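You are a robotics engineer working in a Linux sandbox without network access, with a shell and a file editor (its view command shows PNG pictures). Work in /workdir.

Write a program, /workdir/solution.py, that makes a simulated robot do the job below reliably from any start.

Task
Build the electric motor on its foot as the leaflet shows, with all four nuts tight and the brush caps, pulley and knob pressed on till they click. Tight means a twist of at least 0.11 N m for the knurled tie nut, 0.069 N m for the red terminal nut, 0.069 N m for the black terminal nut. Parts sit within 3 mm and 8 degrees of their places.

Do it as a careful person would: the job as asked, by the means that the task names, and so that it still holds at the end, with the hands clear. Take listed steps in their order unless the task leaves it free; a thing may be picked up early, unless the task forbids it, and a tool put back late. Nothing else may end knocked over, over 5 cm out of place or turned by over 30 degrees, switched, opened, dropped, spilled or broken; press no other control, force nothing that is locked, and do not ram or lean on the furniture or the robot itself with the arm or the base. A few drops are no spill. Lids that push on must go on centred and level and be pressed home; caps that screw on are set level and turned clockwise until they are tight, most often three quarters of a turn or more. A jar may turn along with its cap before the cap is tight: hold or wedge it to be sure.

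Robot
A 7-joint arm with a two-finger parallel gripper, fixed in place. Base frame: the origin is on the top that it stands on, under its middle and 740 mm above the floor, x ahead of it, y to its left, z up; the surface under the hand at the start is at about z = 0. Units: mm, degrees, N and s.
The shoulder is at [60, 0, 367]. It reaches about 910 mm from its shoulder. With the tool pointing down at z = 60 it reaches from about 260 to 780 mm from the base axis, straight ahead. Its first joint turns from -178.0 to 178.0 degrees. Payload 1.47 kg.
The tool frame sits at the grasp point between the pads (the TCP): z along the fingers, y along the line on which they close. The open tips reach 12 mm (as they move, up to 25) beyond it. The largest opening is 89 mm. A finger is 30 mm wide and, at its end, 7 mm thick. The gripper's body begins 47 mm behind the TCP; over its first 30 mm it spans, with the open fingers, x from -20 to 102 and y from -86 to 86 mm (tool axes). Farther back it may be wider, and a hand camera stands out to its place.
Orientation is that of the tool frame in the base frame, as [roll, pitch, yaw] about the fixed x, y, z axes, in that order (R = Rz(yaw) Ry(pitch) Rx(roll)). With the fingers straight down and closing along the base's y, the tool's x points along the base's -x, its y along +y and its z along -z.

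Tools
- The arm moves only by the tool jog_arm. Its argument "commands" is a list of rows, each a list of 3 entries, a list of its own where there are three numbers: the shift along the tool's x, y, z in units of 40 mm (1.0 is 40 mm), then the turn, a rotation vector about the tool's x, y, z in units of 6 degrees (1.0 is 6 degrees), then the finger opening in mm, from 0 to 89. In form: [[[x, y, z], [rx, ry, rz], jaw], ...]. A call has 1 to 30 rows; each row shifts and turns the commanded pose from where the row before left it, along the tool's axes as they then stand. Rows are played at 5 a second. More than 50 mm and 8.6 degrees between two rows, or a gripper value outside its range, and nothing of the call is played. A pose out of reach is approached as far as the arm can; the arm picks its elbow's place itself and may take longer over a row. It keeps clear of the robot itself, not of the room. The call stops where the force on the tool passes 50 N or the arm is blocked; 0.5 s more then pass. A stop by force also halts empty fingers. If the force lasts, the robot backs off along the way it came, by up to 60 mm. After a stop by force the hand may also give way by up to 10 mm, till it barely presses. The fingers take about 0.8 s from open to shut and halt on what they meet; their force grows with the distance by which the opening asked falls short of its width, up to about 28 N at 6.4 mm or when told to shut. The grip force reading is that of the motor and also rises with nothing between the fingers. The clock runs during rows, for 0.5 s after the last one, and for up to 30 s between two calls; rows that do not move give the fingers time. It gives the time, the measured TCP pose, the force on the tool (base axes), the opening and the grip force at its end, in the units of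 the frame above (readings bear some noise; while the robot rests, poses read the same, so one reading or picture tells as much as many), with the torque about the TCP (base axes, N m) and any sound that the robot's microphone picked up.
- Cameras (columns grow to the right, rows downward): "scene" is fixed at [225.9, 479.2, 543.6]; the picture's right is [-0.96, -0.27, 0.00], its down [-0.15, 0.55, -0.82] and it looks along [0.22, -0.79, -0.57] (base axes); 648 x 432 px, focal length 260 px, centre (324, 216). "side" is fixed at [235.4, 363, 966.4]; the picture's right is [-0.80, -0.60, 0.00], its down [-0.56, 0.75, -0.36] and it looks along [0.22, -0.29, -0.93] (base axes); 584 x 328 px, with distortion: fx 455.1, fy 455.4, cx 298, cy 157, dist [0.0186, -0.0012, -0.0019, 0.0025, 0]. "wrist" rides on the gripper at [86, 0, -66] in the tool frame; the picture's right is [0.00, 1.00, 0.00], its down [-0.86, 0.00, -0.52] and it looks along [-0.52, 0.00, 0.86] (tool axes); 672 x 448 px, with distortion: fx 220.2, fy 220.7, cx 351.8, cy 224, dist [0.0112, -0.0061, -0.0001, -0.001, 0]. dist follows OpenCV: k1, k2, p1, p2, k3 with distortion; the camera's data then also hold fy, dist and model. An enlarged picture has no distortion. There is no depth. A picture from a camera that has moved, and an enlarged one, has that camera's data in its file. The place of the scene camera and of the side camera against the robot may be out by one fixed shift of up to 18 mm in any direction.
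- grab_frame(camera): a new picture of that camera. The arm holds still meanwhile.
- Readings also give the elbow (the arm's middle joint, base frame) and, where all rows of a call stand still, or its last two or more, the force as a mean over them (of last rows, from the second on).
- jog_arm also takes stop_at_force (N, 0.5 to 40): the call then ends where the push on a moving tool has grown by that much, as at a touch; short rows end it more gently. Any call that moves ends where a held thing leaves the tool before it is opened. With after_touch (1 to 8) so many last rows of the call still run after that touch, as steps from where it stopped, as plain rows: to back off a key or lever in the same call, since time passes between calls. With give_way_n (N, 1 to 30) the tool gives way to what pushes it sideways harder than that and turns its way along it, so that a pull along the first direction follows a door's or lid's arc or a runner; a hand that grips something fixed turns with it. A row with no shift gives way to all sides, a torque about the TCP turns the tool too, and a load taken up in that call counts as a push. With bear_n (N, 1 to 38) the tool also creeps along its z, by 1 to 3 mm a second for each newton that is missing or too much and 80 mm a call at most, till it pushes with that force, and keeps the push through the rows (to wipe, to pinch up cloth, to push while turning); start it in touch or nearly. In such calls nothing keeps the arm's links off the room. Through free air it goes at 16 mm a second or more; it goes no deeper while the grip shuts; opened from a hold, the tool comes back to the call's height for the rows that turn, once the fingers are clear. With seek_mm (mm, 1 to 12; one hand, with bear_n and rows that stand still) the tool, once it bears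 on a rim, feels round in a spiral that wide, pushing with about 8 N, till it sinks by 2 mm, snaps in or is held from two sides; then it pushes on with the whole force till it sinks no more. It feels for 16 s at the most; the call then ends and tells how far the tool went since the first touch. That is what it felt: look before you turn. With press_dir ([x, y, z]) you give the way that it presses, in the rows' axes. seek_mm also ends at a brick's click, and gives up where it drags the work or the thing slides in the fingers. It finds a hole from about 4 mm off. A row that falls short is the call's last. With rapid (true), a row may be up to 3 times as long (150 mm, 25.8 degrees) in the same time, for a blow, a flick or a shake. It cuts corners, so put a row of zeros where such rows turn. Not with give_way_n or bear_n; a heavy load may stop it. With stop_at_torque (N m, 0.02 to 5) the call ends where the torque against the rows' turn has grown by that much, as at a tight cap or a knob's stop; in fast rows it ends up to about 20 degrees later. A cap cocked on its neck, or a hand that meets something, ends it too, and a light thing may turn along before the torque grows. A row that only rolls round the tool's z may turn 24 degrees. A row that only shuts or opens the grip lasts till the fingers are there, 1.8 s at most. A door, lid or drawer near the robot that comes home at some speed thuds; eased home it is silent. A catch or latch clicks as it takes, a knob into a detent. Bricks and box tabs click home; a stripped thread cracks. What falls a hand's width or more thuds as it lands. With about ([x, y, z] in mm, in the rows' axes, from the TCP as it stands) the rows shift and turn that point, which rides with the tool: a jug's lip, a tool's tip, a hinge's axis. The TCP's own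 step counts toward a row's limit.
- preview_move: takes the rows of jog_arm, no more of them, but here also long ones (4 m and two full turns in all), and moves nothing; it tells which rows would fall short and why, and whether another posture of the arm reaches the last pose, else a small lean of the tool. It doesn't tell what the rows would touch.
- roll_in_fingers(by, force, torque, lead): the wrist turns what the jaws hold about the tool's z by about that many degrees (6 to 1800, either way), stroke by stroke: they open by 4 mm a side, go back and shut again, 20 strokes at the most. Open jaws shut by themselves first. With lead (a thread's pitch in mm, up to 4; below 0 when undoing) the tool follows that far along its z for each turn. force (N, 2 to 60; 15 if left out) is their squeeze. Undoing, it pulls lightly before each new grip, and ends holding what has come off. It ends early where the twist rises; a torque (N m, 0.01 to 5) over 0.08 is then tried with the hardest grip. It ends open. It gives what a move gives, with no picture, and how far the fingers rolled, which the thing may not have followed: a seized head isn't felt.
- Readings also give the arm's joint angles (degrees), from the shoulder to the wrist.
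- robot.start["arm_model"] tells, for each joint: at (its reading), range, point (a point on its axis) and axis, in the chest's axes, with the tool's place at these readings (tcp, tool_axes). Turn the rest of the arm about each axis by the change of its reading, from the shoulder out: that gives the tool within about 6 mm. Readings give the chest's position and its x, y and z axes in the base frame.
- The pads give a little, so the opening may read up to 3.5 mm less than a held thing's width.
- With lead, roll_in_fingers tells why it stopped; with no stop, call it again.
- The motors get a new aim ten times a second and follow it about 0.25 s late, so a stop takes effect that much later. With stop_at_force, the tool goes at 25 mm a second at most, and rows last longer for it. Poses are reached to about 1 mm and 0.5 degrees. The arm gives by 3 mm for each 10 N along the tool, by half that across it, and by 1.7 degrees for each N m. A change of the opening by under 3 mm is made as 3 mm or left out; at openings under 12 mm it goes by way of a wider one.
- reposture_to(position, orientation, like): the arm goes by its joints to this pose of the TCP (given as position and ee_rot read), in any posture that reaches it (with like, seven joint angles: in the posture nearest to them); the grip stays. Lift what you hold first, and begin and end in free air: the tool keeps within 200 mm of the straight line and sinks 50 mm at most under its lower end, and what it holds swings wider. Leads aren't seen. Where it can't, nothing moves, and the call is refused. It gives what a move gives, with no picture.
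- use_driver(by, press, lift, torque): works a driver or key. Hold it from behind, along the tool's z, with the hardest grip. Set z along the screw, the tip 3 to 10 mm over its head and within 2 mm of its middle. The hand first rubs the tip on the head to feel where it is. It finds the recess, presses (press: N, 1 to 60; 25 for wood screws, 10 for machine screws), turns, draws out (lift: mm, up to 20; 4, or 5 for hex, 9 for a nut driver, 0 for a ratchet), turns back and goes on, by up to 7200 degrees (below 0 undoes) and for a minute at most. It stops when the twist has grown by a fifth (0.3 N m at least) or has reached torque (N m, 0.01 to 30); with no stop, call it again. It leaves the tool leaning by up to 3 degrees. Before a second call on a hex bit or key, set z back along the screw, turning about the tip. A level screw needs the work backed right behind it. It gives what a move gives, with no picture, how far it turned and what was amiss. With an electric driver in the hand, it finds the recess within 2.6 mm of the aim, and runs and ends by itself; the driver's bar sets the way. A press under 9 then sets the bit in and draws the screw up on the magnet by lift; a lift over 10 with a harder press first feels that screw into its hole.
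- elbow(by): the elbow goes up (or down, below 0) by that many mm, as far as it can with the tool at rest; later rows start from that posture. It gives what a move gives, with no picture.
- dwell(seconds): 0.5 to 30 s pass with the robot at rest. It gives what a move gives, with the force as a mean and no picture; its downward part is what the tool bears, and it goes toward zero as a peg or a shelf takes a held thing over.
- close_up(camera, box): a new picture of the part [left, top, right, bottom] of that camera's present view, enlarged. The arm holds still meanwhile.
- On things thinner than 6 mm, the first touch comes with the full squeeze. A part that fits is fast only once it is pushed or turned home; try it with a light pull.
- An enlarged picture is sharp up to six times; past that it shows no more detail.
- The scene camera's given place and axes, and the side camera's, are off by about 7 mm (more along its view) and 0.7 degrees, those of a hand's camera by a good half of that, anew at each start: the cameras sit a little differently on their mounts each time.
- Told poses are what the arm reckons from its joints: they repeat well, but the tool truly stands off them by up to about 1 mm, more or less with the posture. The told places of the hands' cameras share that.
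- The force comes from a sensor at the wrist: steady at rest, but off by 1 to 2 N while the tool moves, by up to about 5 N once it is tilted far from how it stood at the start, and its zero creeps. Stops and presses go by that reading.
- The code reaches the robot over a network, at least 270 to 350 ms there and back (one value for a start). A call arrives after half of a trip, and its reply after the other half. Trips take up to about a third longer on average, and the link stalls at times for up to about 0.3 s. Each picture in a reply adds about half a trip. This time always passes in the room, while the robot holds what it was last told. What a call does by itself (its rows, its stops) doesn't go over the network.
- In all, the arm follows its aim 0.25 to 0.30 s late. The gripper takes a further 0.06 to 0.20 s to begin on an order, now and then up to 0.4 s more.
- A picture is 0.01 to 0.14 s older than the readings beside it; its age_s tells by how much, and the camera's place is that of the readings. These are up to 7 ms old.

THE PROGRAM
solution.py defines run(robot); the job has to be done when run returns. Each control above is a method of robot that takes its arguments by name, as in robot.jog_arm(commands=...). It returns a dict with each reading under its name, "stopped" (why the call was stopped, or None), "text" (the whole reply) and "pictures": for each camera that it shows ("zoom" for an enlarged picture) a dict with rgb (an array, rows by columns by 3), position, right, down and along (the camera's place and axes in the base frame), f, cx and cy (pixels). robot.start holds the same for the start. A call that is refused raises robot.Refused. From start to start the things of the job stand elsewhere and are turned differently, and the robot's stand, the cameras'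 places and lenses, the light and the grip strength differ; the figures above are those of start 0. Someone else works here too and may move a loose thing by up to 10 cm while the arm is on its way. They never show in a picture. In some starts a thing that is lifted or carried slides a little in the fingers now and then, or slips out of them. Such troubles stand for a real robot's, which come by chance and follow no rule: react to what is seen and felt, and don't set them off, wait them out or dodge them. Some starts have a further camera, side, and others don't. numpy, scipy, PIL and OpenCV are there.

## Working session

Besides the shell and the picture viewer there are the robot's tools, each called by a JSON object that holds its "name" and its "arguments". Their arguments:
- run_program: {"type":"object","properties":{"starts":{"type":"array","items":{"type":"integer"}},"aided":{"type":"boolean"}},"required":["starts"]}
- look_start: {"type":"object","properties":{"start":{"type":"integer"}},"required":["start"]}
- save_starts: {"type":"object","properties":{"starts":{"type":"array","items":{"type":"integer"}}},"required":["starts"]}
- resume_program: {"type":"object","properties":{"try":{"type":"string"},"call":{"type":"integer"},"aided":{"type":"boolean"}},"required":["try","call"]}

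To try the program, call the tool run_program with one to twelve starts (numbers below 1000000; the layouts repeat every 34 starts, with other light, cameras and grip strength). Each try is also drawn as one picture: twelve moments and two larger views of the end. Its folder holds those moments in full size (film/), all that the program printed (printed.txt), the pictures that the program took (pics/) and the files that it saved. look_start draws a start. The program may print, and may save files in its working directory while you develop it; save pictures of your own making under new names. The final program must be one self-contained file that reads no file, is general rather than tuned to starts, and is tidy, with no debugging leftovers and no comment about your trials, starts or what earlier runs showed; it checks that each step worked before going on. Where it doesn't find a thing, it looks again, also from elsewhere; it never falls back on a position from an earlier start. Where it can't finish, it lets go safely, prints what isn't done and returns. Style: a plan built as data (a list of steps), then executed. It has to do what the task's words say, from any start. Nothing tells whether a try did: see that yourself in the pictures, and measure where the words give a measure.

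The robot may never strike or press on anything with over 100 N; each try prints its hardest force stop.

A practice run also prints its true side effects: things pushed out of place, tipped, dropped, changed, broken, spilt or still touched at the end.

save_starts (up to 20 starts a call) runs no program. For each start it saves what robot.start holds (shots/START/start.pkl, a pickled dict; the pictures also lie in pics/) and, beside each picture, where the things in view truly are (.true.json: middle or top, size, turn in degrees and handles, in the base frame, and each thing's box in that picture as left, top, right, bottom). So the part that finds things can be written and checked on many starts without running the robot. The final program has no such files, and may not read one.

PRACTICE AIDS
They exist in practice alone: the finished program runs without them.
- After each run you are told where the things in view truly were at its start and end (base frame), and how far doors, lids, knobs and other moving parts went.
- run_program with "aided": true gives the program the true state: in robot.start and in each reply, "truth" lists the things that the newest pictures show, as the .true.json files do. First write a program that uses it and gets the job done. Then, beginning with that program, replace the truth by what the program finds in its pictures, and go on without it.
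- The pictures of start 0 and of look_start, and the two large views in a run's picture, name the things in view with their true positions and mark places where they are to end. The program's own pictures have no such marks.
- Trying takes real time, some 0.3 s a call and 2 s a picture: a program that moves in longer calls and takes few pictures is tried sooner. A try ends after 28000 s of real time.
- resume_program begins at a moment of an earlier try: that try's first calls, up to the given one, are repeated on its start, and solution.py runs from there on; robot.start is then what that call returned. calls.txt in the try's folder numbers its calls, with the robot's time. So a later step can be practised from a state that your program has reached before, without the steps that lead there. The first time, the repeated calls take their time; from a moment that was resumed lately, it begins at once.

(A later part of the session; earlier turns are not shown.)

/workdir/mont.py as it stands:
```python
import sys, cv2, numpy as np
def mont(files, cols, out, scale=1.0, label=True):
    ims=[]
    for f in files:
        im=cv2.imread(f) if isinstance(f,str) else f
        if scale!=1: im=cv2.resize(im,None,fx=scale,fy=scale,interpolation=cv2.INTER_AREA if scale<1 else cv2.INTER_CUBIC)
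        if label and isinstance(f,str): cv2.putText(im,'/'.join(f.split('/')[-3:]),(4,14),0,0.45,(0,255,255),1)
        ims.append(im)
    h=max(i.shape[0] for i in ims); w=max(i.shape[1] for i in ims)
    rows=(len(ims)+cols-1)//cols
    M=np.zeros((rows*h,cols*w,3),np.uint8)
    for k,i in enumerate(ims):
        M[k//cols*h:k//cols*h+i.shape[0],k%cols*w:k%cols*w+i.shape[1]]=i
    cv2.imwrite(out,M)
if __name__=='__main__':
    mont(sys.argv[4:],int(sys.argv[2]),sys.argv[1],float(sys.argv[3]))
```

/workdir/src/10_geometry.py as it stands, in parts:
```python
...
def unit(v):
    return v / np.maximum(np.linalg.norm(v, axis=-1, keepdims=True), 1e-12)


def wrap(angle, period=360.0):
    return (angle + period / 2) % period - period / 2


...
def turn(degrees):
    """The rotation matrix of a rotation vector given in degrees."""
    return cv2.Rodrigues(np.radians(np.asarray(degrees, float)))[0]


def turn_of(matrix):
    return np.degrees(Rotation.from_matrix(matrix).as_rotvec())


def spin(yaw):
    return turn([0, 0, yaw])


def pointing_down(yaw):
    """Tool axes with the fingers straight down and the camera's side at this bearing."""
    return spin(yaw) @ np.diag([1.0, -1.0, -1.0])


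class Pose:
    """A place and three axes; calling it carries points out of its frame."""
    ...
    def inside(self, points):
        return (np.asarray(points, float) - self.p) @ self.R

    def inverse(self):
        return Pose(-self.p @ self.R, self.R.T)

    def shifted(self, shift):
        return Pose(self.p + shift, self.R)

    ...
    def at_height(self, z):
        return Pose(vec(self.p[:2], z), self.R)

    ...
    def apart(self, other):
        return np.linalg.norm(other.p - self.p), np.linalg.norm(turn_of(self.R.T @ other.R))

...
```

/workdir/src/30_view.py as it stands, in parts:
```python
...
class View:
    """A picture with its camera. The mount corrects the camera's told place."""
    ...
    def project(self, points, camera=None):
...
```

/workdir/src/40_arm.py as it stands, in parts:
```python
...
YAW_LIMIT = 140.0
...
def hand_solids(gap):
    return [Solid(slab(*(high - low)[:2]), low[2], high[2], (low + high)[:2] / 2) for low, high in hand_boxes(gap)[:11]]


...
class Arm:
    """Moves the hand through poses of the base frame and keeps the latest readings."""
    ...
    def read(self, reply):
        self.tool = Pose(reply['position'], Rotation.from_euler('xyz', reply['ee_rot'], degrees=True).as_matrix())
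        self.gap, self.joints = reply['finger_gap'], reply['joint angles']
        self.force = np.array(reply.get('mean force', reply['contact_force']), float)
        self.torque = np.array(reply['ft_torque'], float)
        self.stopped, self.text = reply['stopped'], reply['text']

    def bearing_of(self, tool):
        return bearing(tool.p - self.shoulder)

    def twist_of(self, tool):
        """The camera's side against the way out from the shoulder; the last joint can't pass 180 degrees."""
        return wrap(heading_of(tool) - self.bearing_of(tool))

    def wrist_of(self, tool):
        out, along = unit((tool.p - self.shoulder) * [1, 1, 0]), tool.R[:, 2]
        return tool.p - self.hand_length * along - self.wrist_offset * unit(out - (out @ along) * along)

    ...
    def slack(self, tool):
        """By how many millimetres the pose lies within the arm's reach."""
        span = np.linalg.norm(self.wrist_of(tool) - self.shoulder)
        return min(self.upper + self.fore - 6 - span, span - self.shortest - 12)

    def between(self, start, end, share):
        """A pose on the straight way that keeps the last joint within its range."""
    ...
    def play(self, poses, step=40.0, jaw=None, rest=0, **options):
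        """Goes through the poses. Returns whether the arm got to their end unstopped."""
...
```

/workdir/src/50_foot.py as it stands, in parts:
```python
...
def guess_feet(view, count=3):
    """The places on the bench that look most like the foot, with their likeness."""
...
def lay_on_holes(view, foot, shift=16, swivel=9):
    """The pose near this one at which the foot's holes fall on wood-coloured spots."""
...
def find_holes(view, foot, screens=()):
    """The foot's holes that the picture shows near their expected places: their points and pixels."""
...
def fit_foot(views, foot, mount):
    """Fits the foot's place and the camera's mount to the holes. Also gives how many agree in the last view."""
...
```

```bash
cd /workdir; cat solution.py; cat dev/x0.py; ls runs; ls runs/007_start0 runs/007_start0/pics | head -120; cat shots/0/pics/*scene.true.json | head -80
```

```text
import numpy as np, cv2, pickle, time
from scipy.spatial.transform import Rotation as Rot

def rpy(e): return Rot.from_euler('xyz', e, degrees=True).as_matrix()
def Rz(a): return Rot.from_euler('z', a, degrees=True).as_matrix()
def Ry(a): return Rot.from_euler('y', a, degrees=True).as_matrix()
def down(yaw): return Rz(yaw) @ np.diag([1., -1., -1.])   # tool x at azimuth yaw

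class X:
    def __init__(s, robot):
        s.r = robot; s.log=[]; s.take(robot.start); s.jaw = 89
        s.cp, s.cR = s.p.copy(), s.R.copy()
    def take(s, r):
        if 'position' in r:
            s.p = np.array(r['position'], float); s.R = rpy(r['ee_rot']); s.last = r
        return r
    def go(s, p, R=None, jaw=None, step=40, still=0, **k):
        R = s.cR if R is None else R
        if jaw is not None: s.jaw = jaw
        p = np.array(p, float)
        rv = Rot.from_matrix(s.cR.T @ R).as_rotvec()
        n = int(max(1, np.ceil(np.linalg.norm(p - s.cp) / step), np.ceil(np.degrees(np.linalg.norm(rv)) / 8)))
        rows = []; Rc = s.cR.copy(); d = (p - s.cp) / n
        for i in range(n):
            rows.append([list(Rc.T @ d / 40), list(np.degrees(rv) / n / 6), s.jaw])
            Rc = Rc @ Rot.from_rotvec(rv / n).as_matrix()
        rows += [[[0,0,0],[0,0,0],s.jaw]]*still; s.cp, s.cR = p, R
        for i in range(0, len(rows), 30):
            r = s.take(s.r.jog_arm(commands=rows[i:i + 30], **k))
        print('go', np.round(p, 1), 'err', np.round(s.p - p, 2), np.round(np.degrees(Rot.from_matrix(R.T @ s.R).as_rotvec()), 2), r['joint angles'], r['stopped'], r['time'], r['finger_gap'])
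        return r
    def shot(s, tag, pt=None, zoom=6, cam='wrist'):
        if pt is None:
            r = s.r.grab_frame(camera=cam); pic = r['pictures'][cam]
        else:
            W, H = 672, 448
            q = s.R.T @ (np.array(pt) - s.p) - np.array([86, 0, -66])
            c = np.array([[0, 1, 0], [-.855, 0, -.518], [-.518, 0, .855]]) @ q
            u, v = 351.8 + 220.2 * c[0] / c[2], 224 + 220.7 * c[1] / c[2]
            w, h = W / zoom / 2, H / zoom / 2
            u = min(max(u, w), W - w); v = min(max(v, h), H - h)
            r = s.r.close_up(camera=cam, box=[u - w, v - h, u + w, v + h]); pic = r['pictures']['zoom']
        s.log.append(dict(tag=tag, pic=pic, p=s.p.copy(), R=s.R.copy(), q=s.last['joint angles'], truth=r.get('truth'), gap=s.last['finger_gap']))
        return r
    def save(s): pickle.dump(s.log, open('log.pkl', 'wb'))
def zoom(robot,x,cam,pt,z,tag):
    p=robot.start['pictures'][cam]; c=np.stack([p['right'],p['down'],p['along']])@(np.array(pt)-p['position']); u=p['cx']+p['f']*c[0]/c[2]; v=p['cy']+p['f']*c[1]/c[2]
    H,W=p['rgb'].shape[:2]; w,h=W/z/2,H/z/2; u=min(max(u,w),W-w); v=min(max(v,h),H-h)
    r=robot.close_up(camera=cam,box=[u-w,v-h,u+w,v+h]); x.log.append(dict(tag=tag,pic=r['pictures']['zoom'],p=x.p.copy(),R=x.R.copy(),gap=x.last['finger_gap']))
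def run(robot):
    x=X(robot)
    x.go([440,0,300],down(180))
    r=robot.reposture_to(position=[480,0,350],orientation=[180,0,0],like=[0,0,0,70,0,70,0]); x.take(r); x.cp=np.array([480,0,350.]); x.cR=down(0)
    cam=np.array(robot.start['pictures']['scene']['position']); P=np.array([330,-20,430.]); d=P+[0,0,70]-cam; az=np.degrees(np.arctan2(d[1],d[0]))
    for yaw,jaw,z in ((az,89,2),(az,20,2),(az,20,5),(az+90,20,1.5),(az+90,20,5)):
        x.go(P,down(yaw),jaw=jaw,still=5); zoom(robot,x,'scene',P+[0,0,70 if z<3 else 15],z,'hand')
    zoom(robot,x,'scene',[602,372,43],6,'arm')
    zoom(robot,x,'scene',[0,0,50],2,'base'); zoom(robot,x,'side',[0,0,50],2,'base')
    for p,yaw in (([400,-200,200],-20),([330,250,120],30),([400,0,250],0),([560,150,330],-150),([450,-20,330],150)):
        x.go(p,down(yaw),jaw=89,still=2); x.shot('base')
    x.go([602+60,372-40,130],down(-30),still=2); x.go([602+70,372-40,60],down(-30),still=2); x.shot('arm',[602,372,43],2.5)
    x.go([602+70,372-40,160],down(-30),still=2)
    x.save()
import numpy as np, cv2, pickle, time
from scipy.spatial.transform import Rotation as Rot

def rpy(e): return Rot.from_euler('xyz', e, degrees=True).as_matrix()
def Rz(a): return Rot.from_euler('z', a, degrees=True).as_matrix()
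def Ry(a): return Rot.from_euler('y', a, degrees=True).as_matrix()
def down(yaw): return Rz(yaw) @ np.diag([1., -1., -1.])   # tool x at azimuth yaw

class X:
    def __init__(s, robot):
        s.r = robot; s.log=[]; s.take(robot.start); s.jaw = 89
        s.cp, s.cR = s.p.copy(), s.R.copy()
    def take(s, r):
        if 'position' in r:
            s.p = np.array(r['position'], float); s.R = rpy(r['ee_rot']); s.last = r
        return r
    def go(s, p, R=None, jaw=None, step=40, still=0, **k):
        R = s.cR if R is None else R
        if jaw is not None: s.jaw = jaw
        p = np.array(p, float)
        rv = Rot.from_matrix(s.cR.T @ R).as_rotvec()
        n = int(max(1, np.ceil(np.linalg.norm(p - s.cp) / step), np.ceil(np.degrees(np.linalg.norm(rv)) / 8)))
        rows = []; Rc = s.cR.copy(); d = (p - s.cp) / n
        for i in range(n):
            rows.append([list(Rc.T @ d / 40), list(np.degrees(rv) / n / 6), s.jaw])
            Rc = Rc @ Rot.from_rotvec(rv / n).as_matrix()
        rows += [[[0,0,0],[0,0,0],s.jaw]]*still; s.cp, s.cR = p, R
        for i in range(0, len(rows), 30):
            r = s.take(s.r.jog_arm(commands=rows[i:i + 30], **k))
        print('go', np.round(p, 1), 'err', np.round(s.p - p, 2), np.round(np.degrees(Rot.from_matrix(R.T @ s.R).as_rotvec()), 2), r['joint angles'], r['stopped'], r['time'], r['finger_gap'])
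        return r
    def shot(s, tag, pt=None, zoom=6, cam='wrist'):
        if pt is None:
            r = s.r.grab_frame(camera=cam); pic = r['pictures'][cam]
        else:
            W, H = 672, 448
            q = s.R.T @ (np.array(pt) - s.p) - np.array([86, 0, -66])
            c = np.array([[0, 1, 0], [-.855, 0, -.518], [-.518, 0, .855]]) @ q
            u, v = 351.8 + 220.2 * c[0] / c[2], 224 + 220.7 * c[1] / c[2]
            w, h = W / zoom / 2, H / zoom / 2
            u = min(max(u, w), W - w); v = min(max(v, h), H - h)
            r = s.r.close_up(camera=cam, box=[u - w, v - h, u + w, v + h]); pic = r['pictures']['zoom']
        s.log.append(dict(tag=tag, pic=pic, p=s.p.copy(), R=s.R.copy(), q=s.last['joint angles'], truth=r.get('truth'), gap=s.last['finger_gap']))
        return r
    def save(s): pickle.dump(s.log, open('log.pkl', 'wb'))
003_start0
004_start1
005_start0
006_start0
007_start0
008_start0
runs/007_start0:
calls.txt
film
film.png
log.pkl
pics
printed.txt
solution.py

runs/007_start0/pics:
000_scene.json
000_scene.png
000_side.json
000_side.png
000_wrist.json
000_wrist.png
005_zoom.json
005_zoom.png
006_zoom.json
006_zoom.png
007_zoom.json
007_zoom.png
008_zoom.json
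008_zoom.png
010_zoom.json
010_zoom.png
011_zoom.json
011_zoom.png
013_zoom.json
013_zoom.png
014_zoom.json
014_zoom.png
015_zoom.json
015_zoom.png
017_zoom.json
017_zoom.png
018_zoom.json
018_zoom.png
019_zoom.json
019_zoom.png
021_zoom.json
021_zoom.png
022_zoom.json
022_zoom.png
024_zoom.json
024_zoom.png
025_zoom.json
025_zoom.png
026_zoom.json
026_zoom.png
027_zoom.json
027_zoom.png
029_zoom.json
029_zoom.png
031_zoom.json
031_zoom.png
032_zoom.json
032_zoom.png
033_zoom.json
033_zoom.png
034_zoom.json
034_zoom.png
035_zoom.json
035_zoom.png
038_zoom.json
038_zoom.png
039_zoom.json
039_zoom.png
040_zoom.json
040_zoom.png
041_zoom.json
041_zoom.png
042_zoom.json
042_zoom.png
043_zoom.json
043_zoom.png
045_zoom.json
045_zoom.png
046_zoom.json
046_zoom.png
048_zoom.json
048_zoom.png
050_zoom.json
050_zoom.png
051_zoom.json
051_zoom.png
052_zoom.json
052_zoom.png
055_zoom.json
055_zoom.png
056_zoom.json
056_zoom.png
057_zoom.json
057_zoom.png
060_zoom.json
060_zoom.png
061_zoom.json
061_zoom.png
062_zoom.json
062_zoom.png
067_zoom.json
067_zoom.png
072_zoom.json
072_zoom.png
077_zoom.json
077_zoom.png
083_zoom.json
083_zoom.png
088_zoom.json
088_zoom.png
093_zoom.json
093_zoom.png
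099_zoom.json
099_zoom.png
104_zoom.json
104_zoom.png
109_zoom.json
109_zoom.png
115_zoom.json
115_zoom.png
{"time_s": 0.0, "things": [{"name": "steel spacer", "centre": [511.0, 187.0, 6.0], "size": [14.0, 14.0, 12.0], "yaw": -116.0, "tilt": 0, "foot_top_z": [0.0, 12.0], "box": [226, 318, 234, 326]}, {"name": "brass spacer", "centre": [315.0, 92.0, 8.0], "size": [14.0, 14.0, 16.0], "yaw": 31.0, "tilt": 0, "foot_top_z": [0.0, 16.0], "box": [323, 303, 329, 312]}, {"name": "steel spacer", "centre": [393.0, 292.0, 6.0], "size": [14.0, 14.0, 12.0], "yaw": 119.0, "tilt": 0, "foot_top_z": [0.0, 12.0], "box": [250, 382, 259, 394]}, {"name": "brass spacer", "centre": [784.0, 182.0, 8.0], "size": [14.0, 14.0, 16.0], "yaw": 110.0, "tilt": 0, "foot_top_z": [0.0, 16.0], "box": [130, 287, 139, 296]}, {"name": "field core", "centre": [627.0, 214.0, 9.0], "size": [104.0, 80.0, 18.0], "yaw": -136.0, "tilt": 0, "foot_top_z": [0.0, 18.0], "box": [150, 296, 205, 341]}, {"name": "field coil", "centre": [453.0, 221.0, 22.0], "size": [59.0, 24.0, 43.0], "yaw": -155.0, "tilt": 0, "foot_top_z": [0.0, 43.0], "box": [226, 326, 260, 352]}, {"name": "motor armature", "centre": [602.0, 372.0, 43.0], "size": [36.0, 36.0, 86.0], "yaw": 165.0, "tilt": 0, "foot_top_z": [0.0, 86.0], "box": [103, 378, 136, 410]}, {"name": "brush plate", "centre": [425.0, -96.0, 15.0], "size": [106.0, 48.0, 11.0], "yaw": -143.0, "tilt": 0, "foot_top_z": [9.0, 20.0], "box": [290, 240, 325, 253]}, {"name": "copper switch wheel", "centre": [635.0, 82.0, 6.0], "size": [33.0, 33.0, 12.0], "yaw": 75.0, "tilt": 0, "foot_top_z": [0.0, 12.0], "box": [205, 272, 219, 282]}, {"name": "knurled tie nut", "centre": [515.0, -57.0, 5.0], "size": [20.0, 20.0, 10.0], "yaw": -95.0, "tilt": 0, "foot_top_z": [0.0, 10.0], "box": [272, 247, 279, 254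]}, {"name": "knurled tie nut", "centre": [343.0, -189.0, 5.0], "size": [20.0, 20.0, 10.0], "yaw": -62.0, "tilt": 0, "foot_top_z": [0.0, 10.0]}, {"name": "brush cap", "centre": [370.0, -12.0, 8.0], "size": [14.0, 14.0, 16.0], "yaw": 119.0, "tilt": 0, "foot_top_z": [0.0, 17.0], "box": [314, 267, 319, 275]}, {"name": "brush cap", "centre": [151.0, -48.0, 8.0], "size": [14.0, 14.0, 16.0], "yaw": -77.0, "tilt": 0, "foot_top_z": [0.0, 17.0], "box": [397, 275, 403, 283]}, {"name": "teal motor pulley", "centre": [356.0, 206.0, 7.0], "size": [26.0, 26.0, 13.0], "yaw": 145.0, "tilt": 0, "foot_top_z": [0.0, 13.0], "box": [285, 342, 298, 357]}, {"name": "cream switch knob", "centre": [388.0, 243.0, 7.0], "size": [16.0, 16.0, 13.0], "yaw": 17.0, "tilt": 0, "foot_top_z": [0.0, 13.0], "box": [265, 357, 274, 368]}, {"name": "red terminal nut", "centre": [336.0, 53.0, 6.0], "size": [20.0, 20.0, 12.0], "yaw": 26.0, "tilt": 0, "foot_top_z": [0.0, 12.0], "box": [318, 288, 326, 298]}]}
```

View /workdir/start0/pics/000_wrist.png

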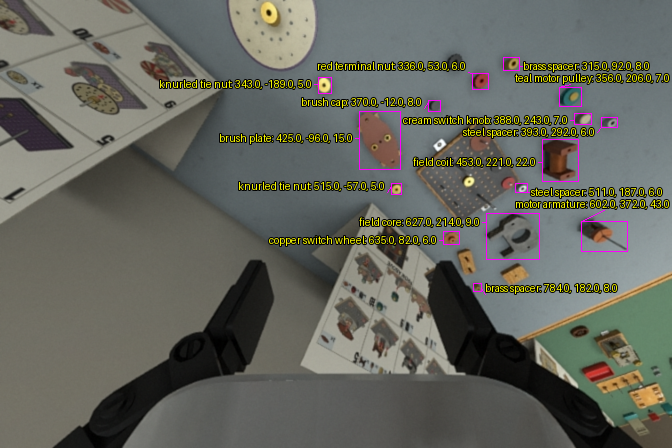

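View /workdir/start0/pics/000_scene.png

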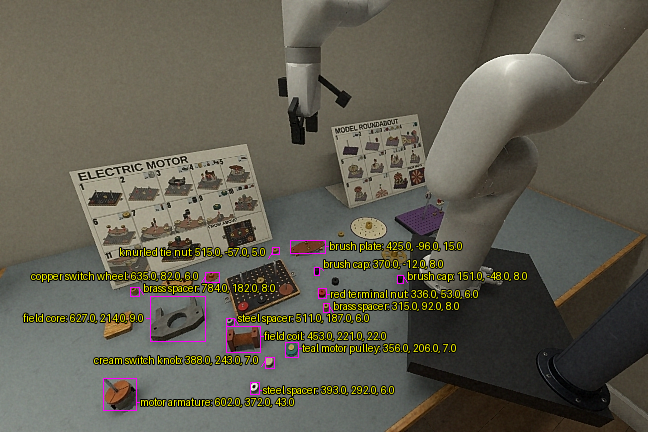

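```bash
cd /workdir; ls -t v | head -60; ls runs/003_start0/pics runs/005_start0/pics runs/006_start0/pics | head -150 | tr '\n' ' '; cat runs/007_start0/calls.txt | head -20
```

```text
a.png
b.png
runs/003_start0/pics: 000_scene.json 000_scene.png 000_side.json 000_side.png 000_wrist.json 000_wrist.png 001_zoom.json 001_zoom.png 002_zoom.json 002_zoom.png 003_zoom.json 003_zoom.png 004_zoom.json 004_zoom.png 005_zoom.json 005_zoom.png 006_zoom.json 006_zoom.png  runs/005_start0/pics: 000_scene.json 000_scene.png 000_side.json 000_side.png 000_wrist.json 000_wrist.png 005_wrist.json 005_wrist.png 008_wrist.json 008_wrist.png 009_zoom.json 009_zoom.png 013_wrist.json 013_wrist.png 014_zoom.json 014_zoom.png 018_wrist.json 018_wrist.png 019_zoom.json 019_zoom.png 023_wrist.json 023_wrist.png 024_zoom.json 024_zoom.png 027_wrist.json 027_wrist.png 028_zoom.json 028_zoom.png 029_zoom.json 029_zoom.png 033_wrist.json 033_wrist.png  runs/006_start0/pics: 000_scene.json 000_scene.png 000_side.json 000_side.png 000_wrist.json 000_wrist.png 1 1.5 s jog_arm
2 6.4 s reposture_to
3 10.0 s jog_arm
4 10.3 s close_up
5 10.7 s close_up
6 11.2 s close_up
7 11.6 s close_up
8 12.1 s close_up
9 12.5 s close_up
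10 15.5 s jog_arm
11 15.8 s close_up
12 16.2 s close_up
13 16.7 s close_up
14 17.1 s close_up
15 17.6 s close_up
16 18.1 s close_up
17 21.0 s jog_arm
18 21.3 s close_up
19 21.8 s close_up
20 22.2 s close_up
```

```bash
cd /workdir; python3 mont.py v/a.png 3 1 runs/003_start0/pics/00[1-6]_zoom.png
```

```text
(no output)
```

View /workdir/v/a.png

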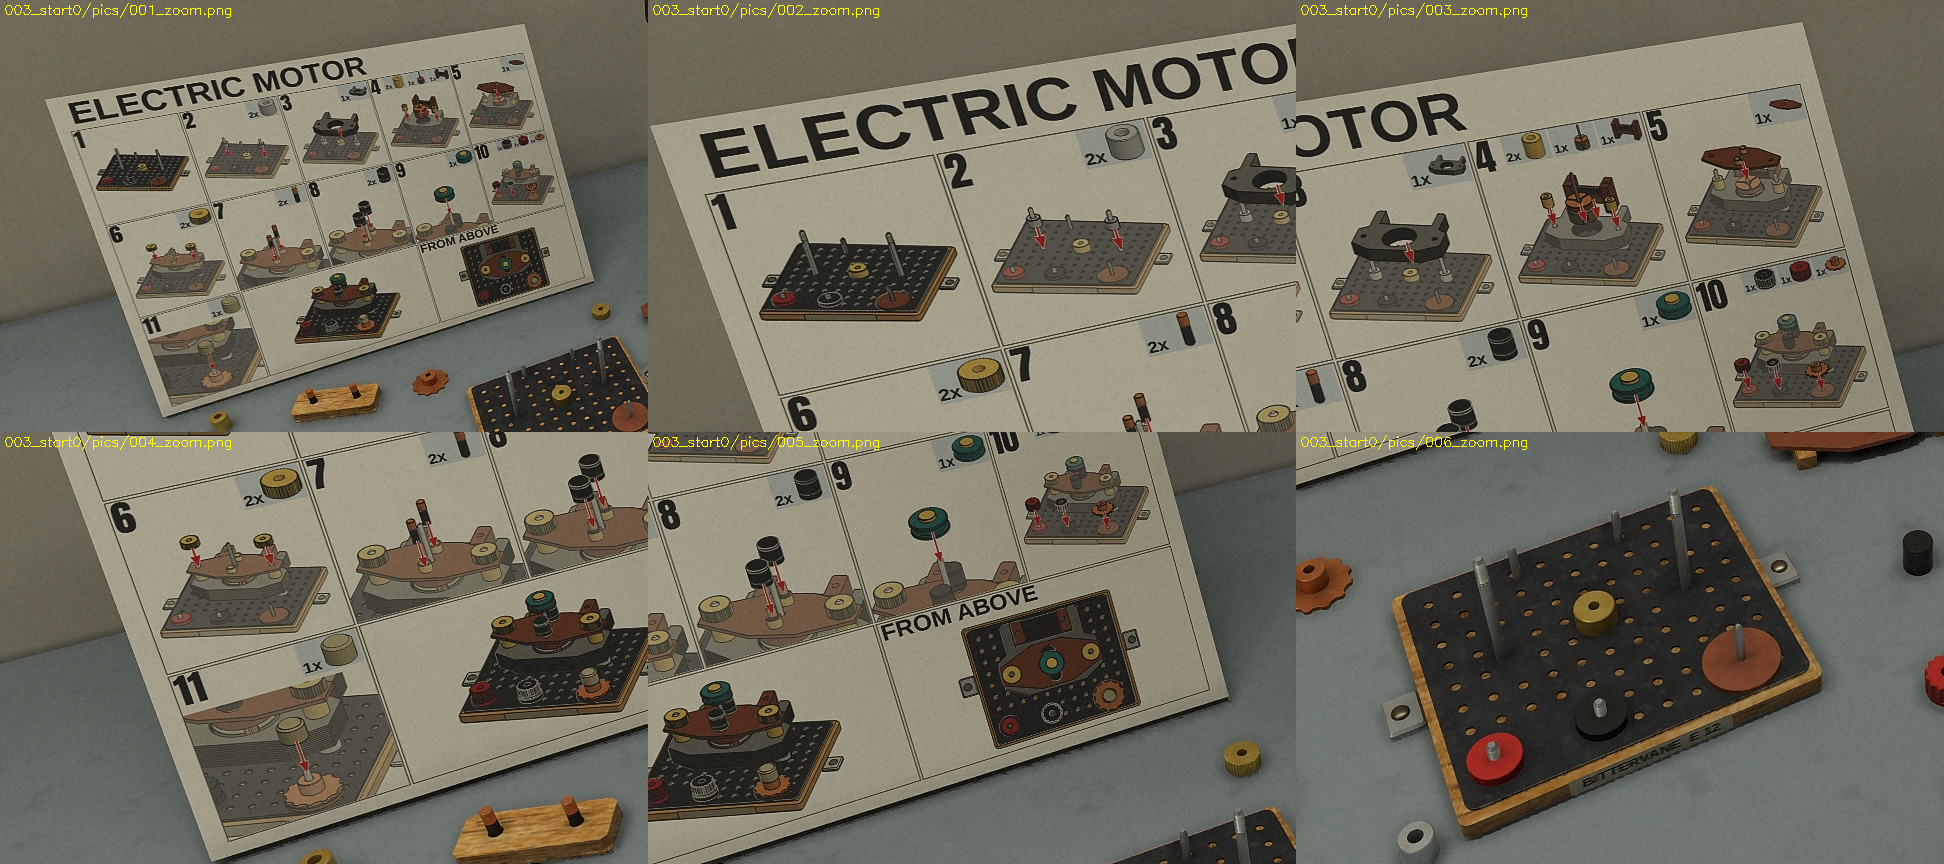

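```bash
cd /workdir; cat > dev/st1.py <<'E'
exec(open('/workdir/dev/lib.py').read())
import json
for n in range(34):
    s=pickle.load(open(f'shots/{n}/start.pkl','rb'))
    th={}
    for f in glob.glob(f'shots/{n}/pics/*.true.json'):
        for t in json.load(open(f))['things']: th[(t['name'],tuple(t['centre']))]=t
    L=list(th.values())
    best=[]
    for i,a in enumerate(L):
        for b in L[:i]:
            if max(a['size'][:2])<40 and max(b['size'][:2])<40:
                best.append(np.linalg.norm(np.array(a['centre'][:2])-b['centre'][:2])-a['size'][0]/2-b['size'][0]/2)
    r=sorted(round(np.hypot(*t['centre'][:2])) for t in L)
    print(n,len(L),s['position'],s['chest position'],'mingap %.0f'%min(best),r[:2],r[-2:],list(s['pictures']), np.round(s['joint angles']))
E
python3 dev/st1.py
```

```text
0 16 [439.7, -145.9, 337.9] [0.2, 0.1, 367.1] mingap 27 [158, 328] [708, 805] ['scene', 'wrist', 'side'] [-52. -14.  28. 128.   8.  64. 153.]
1 16 [256.2, -273.8, 301.5] [-0.0, -0.1, 367.0] mingap 32 [179, 235] [730, 745] ['scene', 'wrist', 'side'] [-59. -24.   4. 145.   2.  60. 124.]
2 16 [370.8, 125.2, 377.0] [0.2, 0.0, 367.1] mingap 31 [379, 397] [796, 818] ['scene', 'wrist', 'side'] [  69.  -37.  -37.  134.  -22.   78. -138.]
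3 16 [113.6, 513.1, 318.0] [-0.0, 0.0, 367.0] mingap 23 [369, 381] [750, 851] ['scene', 'wrist', 'side'] [ 79.   9.   6. 107.  -1.  64. -95.]
4 16 [97.7, 350.3, 333.8] [0.0, 0.0, 367.0] mingap 29 [271, 284] [705, 816] ['scene', 'wrist', 'side'] [ 77. -23.   6. 138.   3.  65. -98.]
5 16 [427.9, 9.3, 365.5] [0.0, -0.1, 367.2] mingap 25 [166, 265] [726, 753] ['scene', 'wrist', 'side'] [  80.  -50.  -57.  128.  -40.   86. -142.]
6 16 [364.1, 143.8, 360.0] [0.0, -0.1, 366.9] mingap 32 [303, 367] [840, 846] ['scene', 'wrist', 'side'] [  63.  -33.  -31.  137.  -17.   73. -138.]
7 16 [279.2, 394.1, 337.7] [-0.1, -0.1, 366.9] mingap 28 [275, 280] [782, 810] ['scene', 'wrist', 'side'] [  55.   -4.    6.  120.    0.   64. -119.]
8 16 [393.7, 139.1, 377.7] [-0.1, -0.1, 366.9] mingap 32 [252, 328] [774, 844] ['scene', 'wrist', 'side'] [  70.  -30.  -39.  130.  -19.   75. -140.]
9 16 [151.9, 366.4, 364.1] [-0.0, -0.0, 367.0] mingap 26 [294, 357] [670, 747] ['scene', 'wrist', 'side'] [  69.  -19.    6.  130.    2.   69. -106.]
10 16 [371.8, 102.2, 345.9] [-0.0, 0.0, 366.9] mingap 28 [304, 311] [672, 710] ['scene', 'wrist', 'side'] [  71.  -41.  -42.  139.  -27.   75. -136.]
11 16 [100.9, 388.7, 289.9] [-0.1, 0.1, 367.0] mingap 30 [238, 351] [745, 785] ['scene', 'wrist', 'side'] [ 78. -12.   6. 136.   2.  56. -97.]
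12 16 [435.7, 211.0, 306.2] [0.0, -0.0, 367.2] mingap 29 [265, 332] [652, 792] ['scene', 'wrist', 'side'] [  27.   -6.    2.  127.    0.   59. -151.]
13 16 [304.2, 340.3, 275.7] [0.1, 0.1, 366.9] mingap 32 [219, 262] [586, 639] ['scene', 'wrist', 'side'] [  48.   -6.    6.  132.    1.   54. -126.]
14 16 [74.7, 459.2, 375.6] [0.1, 0.1, 366.9] mingap 38 [279, 344] [736, 765] ['scene', 'wrist', 'side'] [ 82.  -4.   6. 113.   0.  71. -92.]
15 16 [425.5, 293.6, 334.4] [-0.1, 0.0, 367.1] mingap 25 [293, 298] [731, 761] ['scene', 'wrist', 'side'] [  32.   -0.    7.  116.    0.   64. -141.]
16 16 [455.9, -80.4, 327.8] [-0.0, 0.1, 367.0] mingap 33 [231, 299] [736, 881] ['scene', 'wrist', 'side'] [-100.  -54.   68.  126.   48.   84.  129.]
17 16 [444.9, 179.5, 280.2] [-0.1, -0.0, 367.0] mingap 38 [198, 227] [770, 845] ['scene', 'wrist', 'side'] [  35.   -5.  -10.  131.   -1.   54. -154.]
18 16 [464.0, 264.7, 301.8] [0.2, 0.1, 367.0] mingap 27 [318, 324] [760, 811] ['scene', 'wrist', 'side'] [  17.    4.   17.  117.   -1.   60. -146.]
19 16 [89.1, 405.3, 336.5] [0.1, -0.2, 367.1] mingap 40 [291, 351] [832, 840] ['scene', 'wrist', 'side'] [ 80. -12.   6. 128.   1.  64. -95.]
20 16 [454.4, 88.6, 289.5] [0.1, 0.1, 367.1] mingap -8 [260, 261] [751, 783] ['scene', 'wrist', 'side'] [  90.  -32.  -69.  132.  -34.   64. -140.]
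21 16 [467.5, 258.4, 303.4] [0.2, 0.0, 367.1] mingap 25 [348, 366] [757, 784] ['scene', 'wrist', 'side'] [  16.    4.   17.  116.   -1.   60. -147.]
22 16 [88.2, 514.6, 286.5] [-0.1, -0.0, 366.9] mingap 20 [248, 323] [819, 872] ['scene', 'wrist', 'side'] [ 81.  11.   6. 110.  -1.  59. -92.]
23 16 [332.9, 128.9, 278.7] [0.1, -0.0, 366.9] mingap 32 [204, 300] [732, 770] ['scene', 'wrist', 'side'] [  57.  -36.  -30.  153.  -20.   60. -138.]
24 16 [391.9, 242.8, 372.1] [0.2, -0.1, 367.2] mingap 31 [245, 325] [725, 754] ['scene', 'wrist', 'side'] [  43.  -13.   -6.  123.   -2.   70. -142.]
25 16 [292.6, 403.3, 321.8] [0.1, 0.0, 367.1] mingap 28 [355, 366] [755, 855] ['scene', 'wrist', 'side'] [  54.   -0.    6.  118.    0.   62. -120.]
26 16 [432.4, 313.7, 357.2] [0.1, -0.1, 367.2] mingap 23 [225, 310] [793, 874] ['scene', 'wrist', 'side'] [  34.    2.    6.  109.   -0.   68. -140.]
27 16 [-55.5, -418.5, 345.9] [0.0, -0.1, 366.9] mingap 32 [213, 265] [810, 846] ['scene', 'wrist', 'side'] [-108.   -7.    3.  122.    0.   66.   74.]
28 16 [168.2, 365.8, 334.8] [0.1, 0.1, 367.0] mingap 23 [229, 271] [676, 817] ['scene', 'wrist', 'side'] [  67.  -17.    6.  133.    2.   64. -108.]
29 16 [460.7, 43.8, 340.6] [0.0, -0.2, 367.0] mingap 32 [210, 318] [733, 876] ['scene', 'wrist', 'side'] [  89.  -44.  -66.  126.  -40.   79. -140.]
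30 16 [432.9, 3.4, 338.7] [0.0, -0.1, 367.1] mingap 33 [341, 387] [820, 881] ['scene', 'wrist', 'side'] [  78.  -49.  -60.  131.  -41.   81. -143.]
31 16 [446.0, 123.0, 326.7] [-0.1, 0.1, 367.0] mingap 30 [200, 256] [739, 838] ['scene', 'wrist', 'side'] [  94.  -35.  -65.  128.  -33.   72. -135.]
32 16 [259.5, -386.1, 339.0] [0.0, 0.1, 367.1] mingap 38 [224, 305] [708, 717] ['scene', 'wrist', 'side'] [-66.  -7.   3. 123.   0.  64. 117.]
33 16 [412.7, 209.0, 324.2] [-0.0, -0.1, 366.9] mingap 33 [207, 286] [681, 719] ['scene', 'wrist', 'side'] [  55.  -12.  -23.  129.   -5.   62. -145.]
```

```bash
cd /workdir; df -h . | tail -1; python3 - <<'E'
import re
s=open('src/40_arm.py').read()
s+='''
    def within_reach(self, tool):
        """The nearest pose in or out from the shoulder that the arm reaches with ease, its twist held in range."""
        out = unit((tool.p - self.shoulder) * [1, 1, 0])
        for _ in range(120):
            wrist = self.wrist_of(tool) - self.shoulder
            cramped = wrist @ out < self.shortest + 20
            if not cramped and self.slack(tool) > 8:
                break
            tool = tool.shifted(out * (4 if cramped else -4))
        twist = self.twist_of(tool)
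        return Pose(tool.p, tool.R @ spin(twist - np.clip(twist, -YAW_LIMIT, YAW_LIMIT)))

    def glide(self, goal):
        """Goes straight to the goal, through air that is known to be free."""
        count = int(np.ceil(self.aim.apart(goal)[0] / 45) + 6)
        poses = [self.between(self.aim, goal, (i + 1) / count) for i in range(count)]
        return self.play([self.within_reach(pose) for pose in poses[:-1]] + [goal], step=48, rest=1)
'''
open('src/40_arm.py','w').write(s)
E
cat > src/45_eye.py <<'E'
# ---------------------------------------------------------------- the cameras

class Eye:
    """Takes pictures and knows how the hand's camera sits."""

    def __init__(self, robot, arm):
        self.robot, self.arm, self.mount = robot, arm, Pose()
        self.wide = {name: View(picture) for name, picture in robot.start['pictures'].items()}
        self.seat = arm.tool.inverse() * self.wide['wrist'].told

    def camera_at(self, tool):
        return tool * self.seat * self.mount

    def view_of(self, picture, camera):
        if camera != 'wrist':
            return View(picture)
        return View(picture, self.mount, [(self.arm.tool, hand_solids(self.arm.gap))])

    def frame(self, camera='wrist'):
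        return self.view_of(self.robot.grab_frame(camera=camera)['pictures'][camera], camera)

    def enlarged(self, middle, zoom, camera='wrist'):
        size = self.wide[camera].size
        half = size / zoom / 2
        middle = np.clip(middle, half, size - half)
        reply = self.robot.close_up(camera=camera, box=vec(middle - half, middle + half).round(2).tolist())
        return self.view_of(reply['pictures']['zoom'], camera)

    def look_at(self, point, span, camera='wrist'):
        """A close-up that shows at least this many millimetres around the point, top to bottom."""
        wide = self.wide[camera]
        pose = self.camera_at(self.arm.tool) if camera == 'wrist' else wide.camera
        zoom = np.clip(wide.size[1] * pose.inside(point)[2] / (wide.focal[0] * span), 1.05, 6)
        return self.enlarged(wide.project(point, pose) + 0.5, zoom, camera)

    def stance(self, point, height, heading, lean=0.0, back=40.0):
        """A pose for looking at a point: the camera's side at this heading, the TCP that far back from the point."""
        axes = pointing_down(heading) @ turn([0, lean, 0])
        return self.arm.within_reach(Pose(point - axes @ [back, 0, height], axes))
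E
cat > build.sh <<'E'
#!/bin/bash
# usage: build.sh [extra files appended instead of src/9*]
cd /workdir
if [ $# -eq 0 ]; then files="src/[0-9]*.py"; else files="src/[0-8]*.py $*"; fi
python3 - $files <<'P'
import sys
open('/workdir/solution.py','w').write('\n\n'.join(open(f).read().strip('\n')+'\n' for f in sys.argv[1:]))
P
python3 -m py_compile solution.py && wc -l solution.py
E
chmod +x build.sh
cat > dev/e1.py <<'E'
import pickle, os, time
SKY=330.
def run(robot):
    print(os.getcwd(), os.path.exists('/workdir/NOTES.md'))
    arm=Arm(robot); eye=Eye(robot,arm); log=[]
    def keep(tag,v):
        log.append(dict(tag=tag,tool=(arm.tool.p,arm.tool.R),gap=arm.gap,q=arm.joints,pos=v.told.p,c=v.centre,f=v.focal)); return v
    t=time.process_time()
    guesses=sorted([(l,name,p) for name in eye.wide for l,p in guess_feet(eye.wide[name],2)],key=lambda g:-g[0])
    print('guess t %.1f'%(time.process_time()-t))
    for l,name,g in guesses:
        v=eye.look_at(g([0,0,14]),200,name); g=lay_on_holes(v,g); n=len(find_holes(v,g)[0]); print(name,round(l,2),g.p.round(),round(g.yaw),n)
        if n>=15: break
    foot=g
    arm.play([arm.tool.at_height(SKY)])
    out=arm.bearing_of(foot); top=foot([0,0,14])
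    side=np.sign(arm.twist_of(arm.tool)) if abs(arm.joints[6])<90 else -np.sign(arm.joints[6])
    views=[]
    for h,tw,lean in ((SKY-14,100,0),(150,100,0),(170,50,20),(150,0,0),(170,-50,-20),(150,-100,0)):
        ok=arm.glide(eye.stance(top,h,out+side*tw,lean,0 if h>200 else -20))
        v=keep('foot',eye.look_at(top,150)); 
        if not views: foot=lay_on_holes(v,foot,22,9)
        elif len(views)==1: foot=lay_on_holes(v,foot,8,2)
        views.append(v)
        foot,eye.mount,n=fit_foot(views,foot,eye.mount)
        print(ok,n,foot.p.round(2),round(foot.yaw,2),eye.mount.p.round(2),turn_of(eye.mount.R).round(2),np.round(arm.joints))
    arm.play([arm.tool.at_height(SKY)],step=48)
    for x,y,tiles in ((0,60,1),(0,240,0),(-230,240,0),(-230,60,1),(-230,-130,0),(0,-130,1),(230,-130,0),(230,60,1),(230,240,0)):
        p=foot([x,y,SKY]); tw=np.clip(wrap(foot.yaw+90-arm.bearing_of(Pose(p))),-110,110)
        R=pointing_down(arm.bearing_of(Pose(p))+tw)
        ok=arm.glide(arm.within_reach(Pose(p-R@[92,0,0],R)))
        if not ok: print('short',x,y,arm.text)
        keep('wide',eye.frame())
        if tiles:
            for u in (245,457):
                for w in (75,210): keep('tile',eye.enlarged(np.array([u,w]),3))
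    pickle.dump(dict(log=log,foot=(foot.p,foot.R),mount=(eye.mount.p,eye.mount.R)),open('log.pkl','wb'))
E
./build.sh dev/e1.py
```

```text
/dev/vda        252G  1.7G   80G   3% /
747 solution.py
```

{"name": "run_program", "arguments": {"starts": [0,3]}}

```text
start 0: the program ran to its end; ended at 73 s after 49 calls; force stops 0; side effects: none; picture: runs/009_start0/film.png
truly, at the start (base frame, mm): steel spacer middle [511.0, 187.0, 6.0], turned -116.0 degrees; brass spacer middle [315.0, 92.0, 8.0], turned 31.0 degrees; steel spacer middle [393.0, 292.0, 6.0], turned 119.0 degrees; brass spacer middle [784.0, 182.0, 8.0], turned 110.0 degrees; field core middle [627.0, 214.0, 9.0], turned -136.0 degrees; field coil middle [453.0, 221.0, 22.0], turned -155.0 degrees; motor armature middle [602.0, 372.0, 43.0], turned 165.0 degrees; brush plate middle [425.0, -96.0, 15.0], turned -143.0 degrees; copper switch wheel middle [635.0, 82.0, 6.0], turned 75.0 degrees; knurled tie nut middle [515.0, -57.0, 5.0], turned -95.0 degrees; knurled tie nut middle [343.0, -189.0, 5.0], turned -62.0 degrees; brush cap middle [370.0, -12.0, 8.0], turned 119.0 degrees; brush cap middle [151.0, -48.0, 8.0], turned -77.0 degrees; teal motor pulley middle [356.0, 206.0, 7.0], turned 145.0 degrees; cream switch knob middle [388.0, 243.0, 7.0], turned 17.0 degrees; red terminal nut middle [336.0, 53.0, 6.0], turned 26.0 degrees
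truly, at the end (base frame, mm): steel spacer middle [511.0, 187.0, 6.0], turned -116.0 degrees; brass spacer middle [315.0, 92.0, 8.0], turned 31.0 degrees; steel spacer middle [393.0, 292.0, 6.0], turned 119.0 degrees; brass spacer middle [784.0, 182.0, 8.0], turned 110.0 degrees; field core middle [627.0, 214.0, 9.0], turned -136.0 degrees; field coil middle [453.0, 221.0, 22.0], turned -155.0 degrees; motor armature middle [602.0, 372.0, 43.0], turned 165.0 degrees; brush plate middle [425.0, -96.0, 15.0], turned -143.0 degrees; carbon brush middle [717.0, 141.0, 16.0], turned -153.0 degrees; carbon brush middle [683.0, 124.0, 16.0], turned -153.0 degrees; copper switch wheel middle [635.0, 82.0, 6.0], turned 75.0 degrees; knurled tie nut middle [515.0, -57.0, 5.0], turned -95.0 degrees; knurled tie nut middle [343.0, -189.0, 5.0], turned -62.0 degrees; brush cap middle [370.0, -12.0, 8.0], turned 119.0 degrees; brush cap middle [151.0, -48.0, 8.0], turned -77.0 degrees; teal motor pulley middle [356.0, 206.0, 7.0], turned 145.0 degrees
/workdir/runs/009_start0 True
guess t 5.4
side 0.86 [495.  81.   0.] -135 68
True 63 [ 4.9308e+02  7.1820e+01 -2.7000e-01] -135.39 [ 1.000e-02  8.700e-01 -1.225e+01] [-0.01  0.03  0.01] [-28.  -6.  38. 122.   4.  63.  97.]
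True 60 [ 4.9385e+02  7.0690e+01 -2.1000e-01] -135.34 [ -0.     0.69 -12.71] [ 0.1  -0.05 -0.09] [-29.  13.  37. 135. -13.  36. 107.]
True 67 [ 4.927e+02  7.248e+01 -3.000e-01] -135.16 [  0.79   2.2  -11.64] [ 0.1   0.04 -0.21] [-21.   2.  39. 146. -41.  28.  93.]
True 65 [493.07  72.62  -1.21] -135.1 [  0.27   1.82 -10.84] [ 0.09  0.09 -0.27] [-35.  20.  46. 129. -23.  39.  16.]
True 59 [492.95  72.64  -1.21] -135.25 [  0.64   1.94 -10.88] [ 0.1   0.   -0.14] [-16.  38.  46. 103. -39.  73. -14.]
True 62 [492.97  72.59  -1.32] -135.2 [  0.6    1.88 -10.79] [ 0.11  0.02 -0.19] [-55.  28.  69. 132. -40.  44. -69.]

start 3: the program ran to its end; ended at 76 s after 49 calls; force stops 0; side effects: none; picture: runs/009_start3/film.png
truly, at the start (base frame, mm): steel spacer middle [233.0, 556.0, 6.0], turned 174.0 degrees; brass spacer middle [456.0, 718.0, 8.0], turned -60.0 degrees; steel spacer middle [173.0, 392.0, 6.0], turned -1.0 degrees; brass spacer middle [408.0, 629.0, 8.0], turned 174.0 degrees; field core middle [90.0, 592.0, 9.0], turned -176.0 degrees; field coil middle [69.0, 431.0, 22.0], turned -177.0 degrees; motor armature middle [391.0, 423.0, 43.0], turned -105.0 degrees; brush plate middle [358.0, 212.0, 15.0], turned -87.0 degrees; copper switch wheel middle [378.0, 341.0, 6.0], turned -105.0 degrees; knurled tie nut middle [266.0, 256.0, 5.0], turned -166.0 degrees; knurled tie nut middle [255.0, 304.0, 5.0], turned -179.0 degrees; brush cap middle [359.0, 127.0, 8.0], turned -98.0 degrees; brush cap middle [406.0, 481.0, 8.0], turned -115.0 degrees; teal motor pulley middle [275.0, 549.0, 7.0], turned 8.0 degrees; cream switch knob middle [191.0, 471.0, 7.0], turned 125.0 degrees; red terminal nut middle [424.0, 285.0, 6.0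], turned -81.0 degrees
truly, at the end (base frame, mm): steel spacer middle [233.0, 556.0, 6.0], turned 174.0 degrees; brass spacer middle [456.0, 718.0, 8.0], turned -60.0 degrees; brass spacer middle [408.0, 629.0, 8.0], turned 174.0 degrees; field core middle [90.0, 592.0, 9.0], turned -176.0 degrees; field coil middle [69.0, 431.0, 22.0], turned -177.0 degrees; motor armature middle [391.0, 423.0, 43.0], turned -105.0 degrees; brush plate middle [358.0, 212.0, 15.0], turned -87.0 degrees; carbon brush middle [379.0, 563.0, 16.0], turned -68.0 degrees; carbon brush middle [393.0, 528.0, 16.0], turned -68.0 degrees; copper switch wheel middle [378.0, 341.0, 6.0], turned -105.0 degrees; knurled tie nut middle [266.0, 256.0, 5.0], turned -166.0 degrees; knurled tie nut middle [255.0, 304.0, 5.0], turned -179.0 degrees; brush cap middle [359.0, 127.0, 8.0], turned -98.0 degrees; brush cap middle [406.0, 481.0, 8.0], turned -115.0 degrees; teal motor pulley middle [275.0, 549.0, 7.0], turned 8.0 degrees; cream switch knob middle [191.0, 471.0, 7.0], turned 125.0 degrees
/workdir/runs/009_start3 True
guess t 5.5
wrist 0.71 [297. 406.   0.] -90 60
True 68 [ 2.9830e+02  4.0592e+02 -7.0000e-02] -90.24 [ 0.    0.23 -1.81] [ 0.12 -0.18 -0.1 ] [  64.    0.   -4.  116.    0.   64. -100.]
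True 63 [ 2.9493e+02  4.0500e+02 -1.0000e-01] -90.22 [ 0.    0.32 -2.74] [ 0.49 -0.44 -0.24] [ 66.  14.  -4. 129.   2.  37. -99.]
True 64 [ 2.9730e+02  4.0087e+02 -2.8000e-01] -90.07 [-3.37  3.35 -0.66] [ 0.5  -0.35 -0.35] [ 56.   6.  -4. 140.  38.  28. -91.]
True 65 [ 2.9739e+02  4.0066e+02 -4.0000e-02] -89.68 [-4.4   3.63 -0.9 ] [ 0.49 -0.11 -0.68] [ 75.  18. -16. 123.   8.  39.  -6.]
True 64 [297.4  400.52  -0.53] -90.1 [-3.28  3.65 -0.5 ] [ 0.52 -0.41 -0.33] [ 64.  35. -19.  97.  24.  69.  24.]
True 61 [297.31 400.55  -0.71] -90.07 [-3.53  3.6  -0.34] [ 0.53 -0.37 -0.34] [ 91.  17. -34. 129.  16.  38.  86.]
```

```bash
cd /workdir; ls runs/009_start0/pics/*.png | wc -l; python3 mont.py v/a.png 3 0.9 $(ls runs/009_start0/pics/*_wrist.png | tail -9); python3 mont.py v/b.png 4 0.7 $(ls runs/009_start0/pics/*_zoom.png | tail -16)
```

```text
35
```

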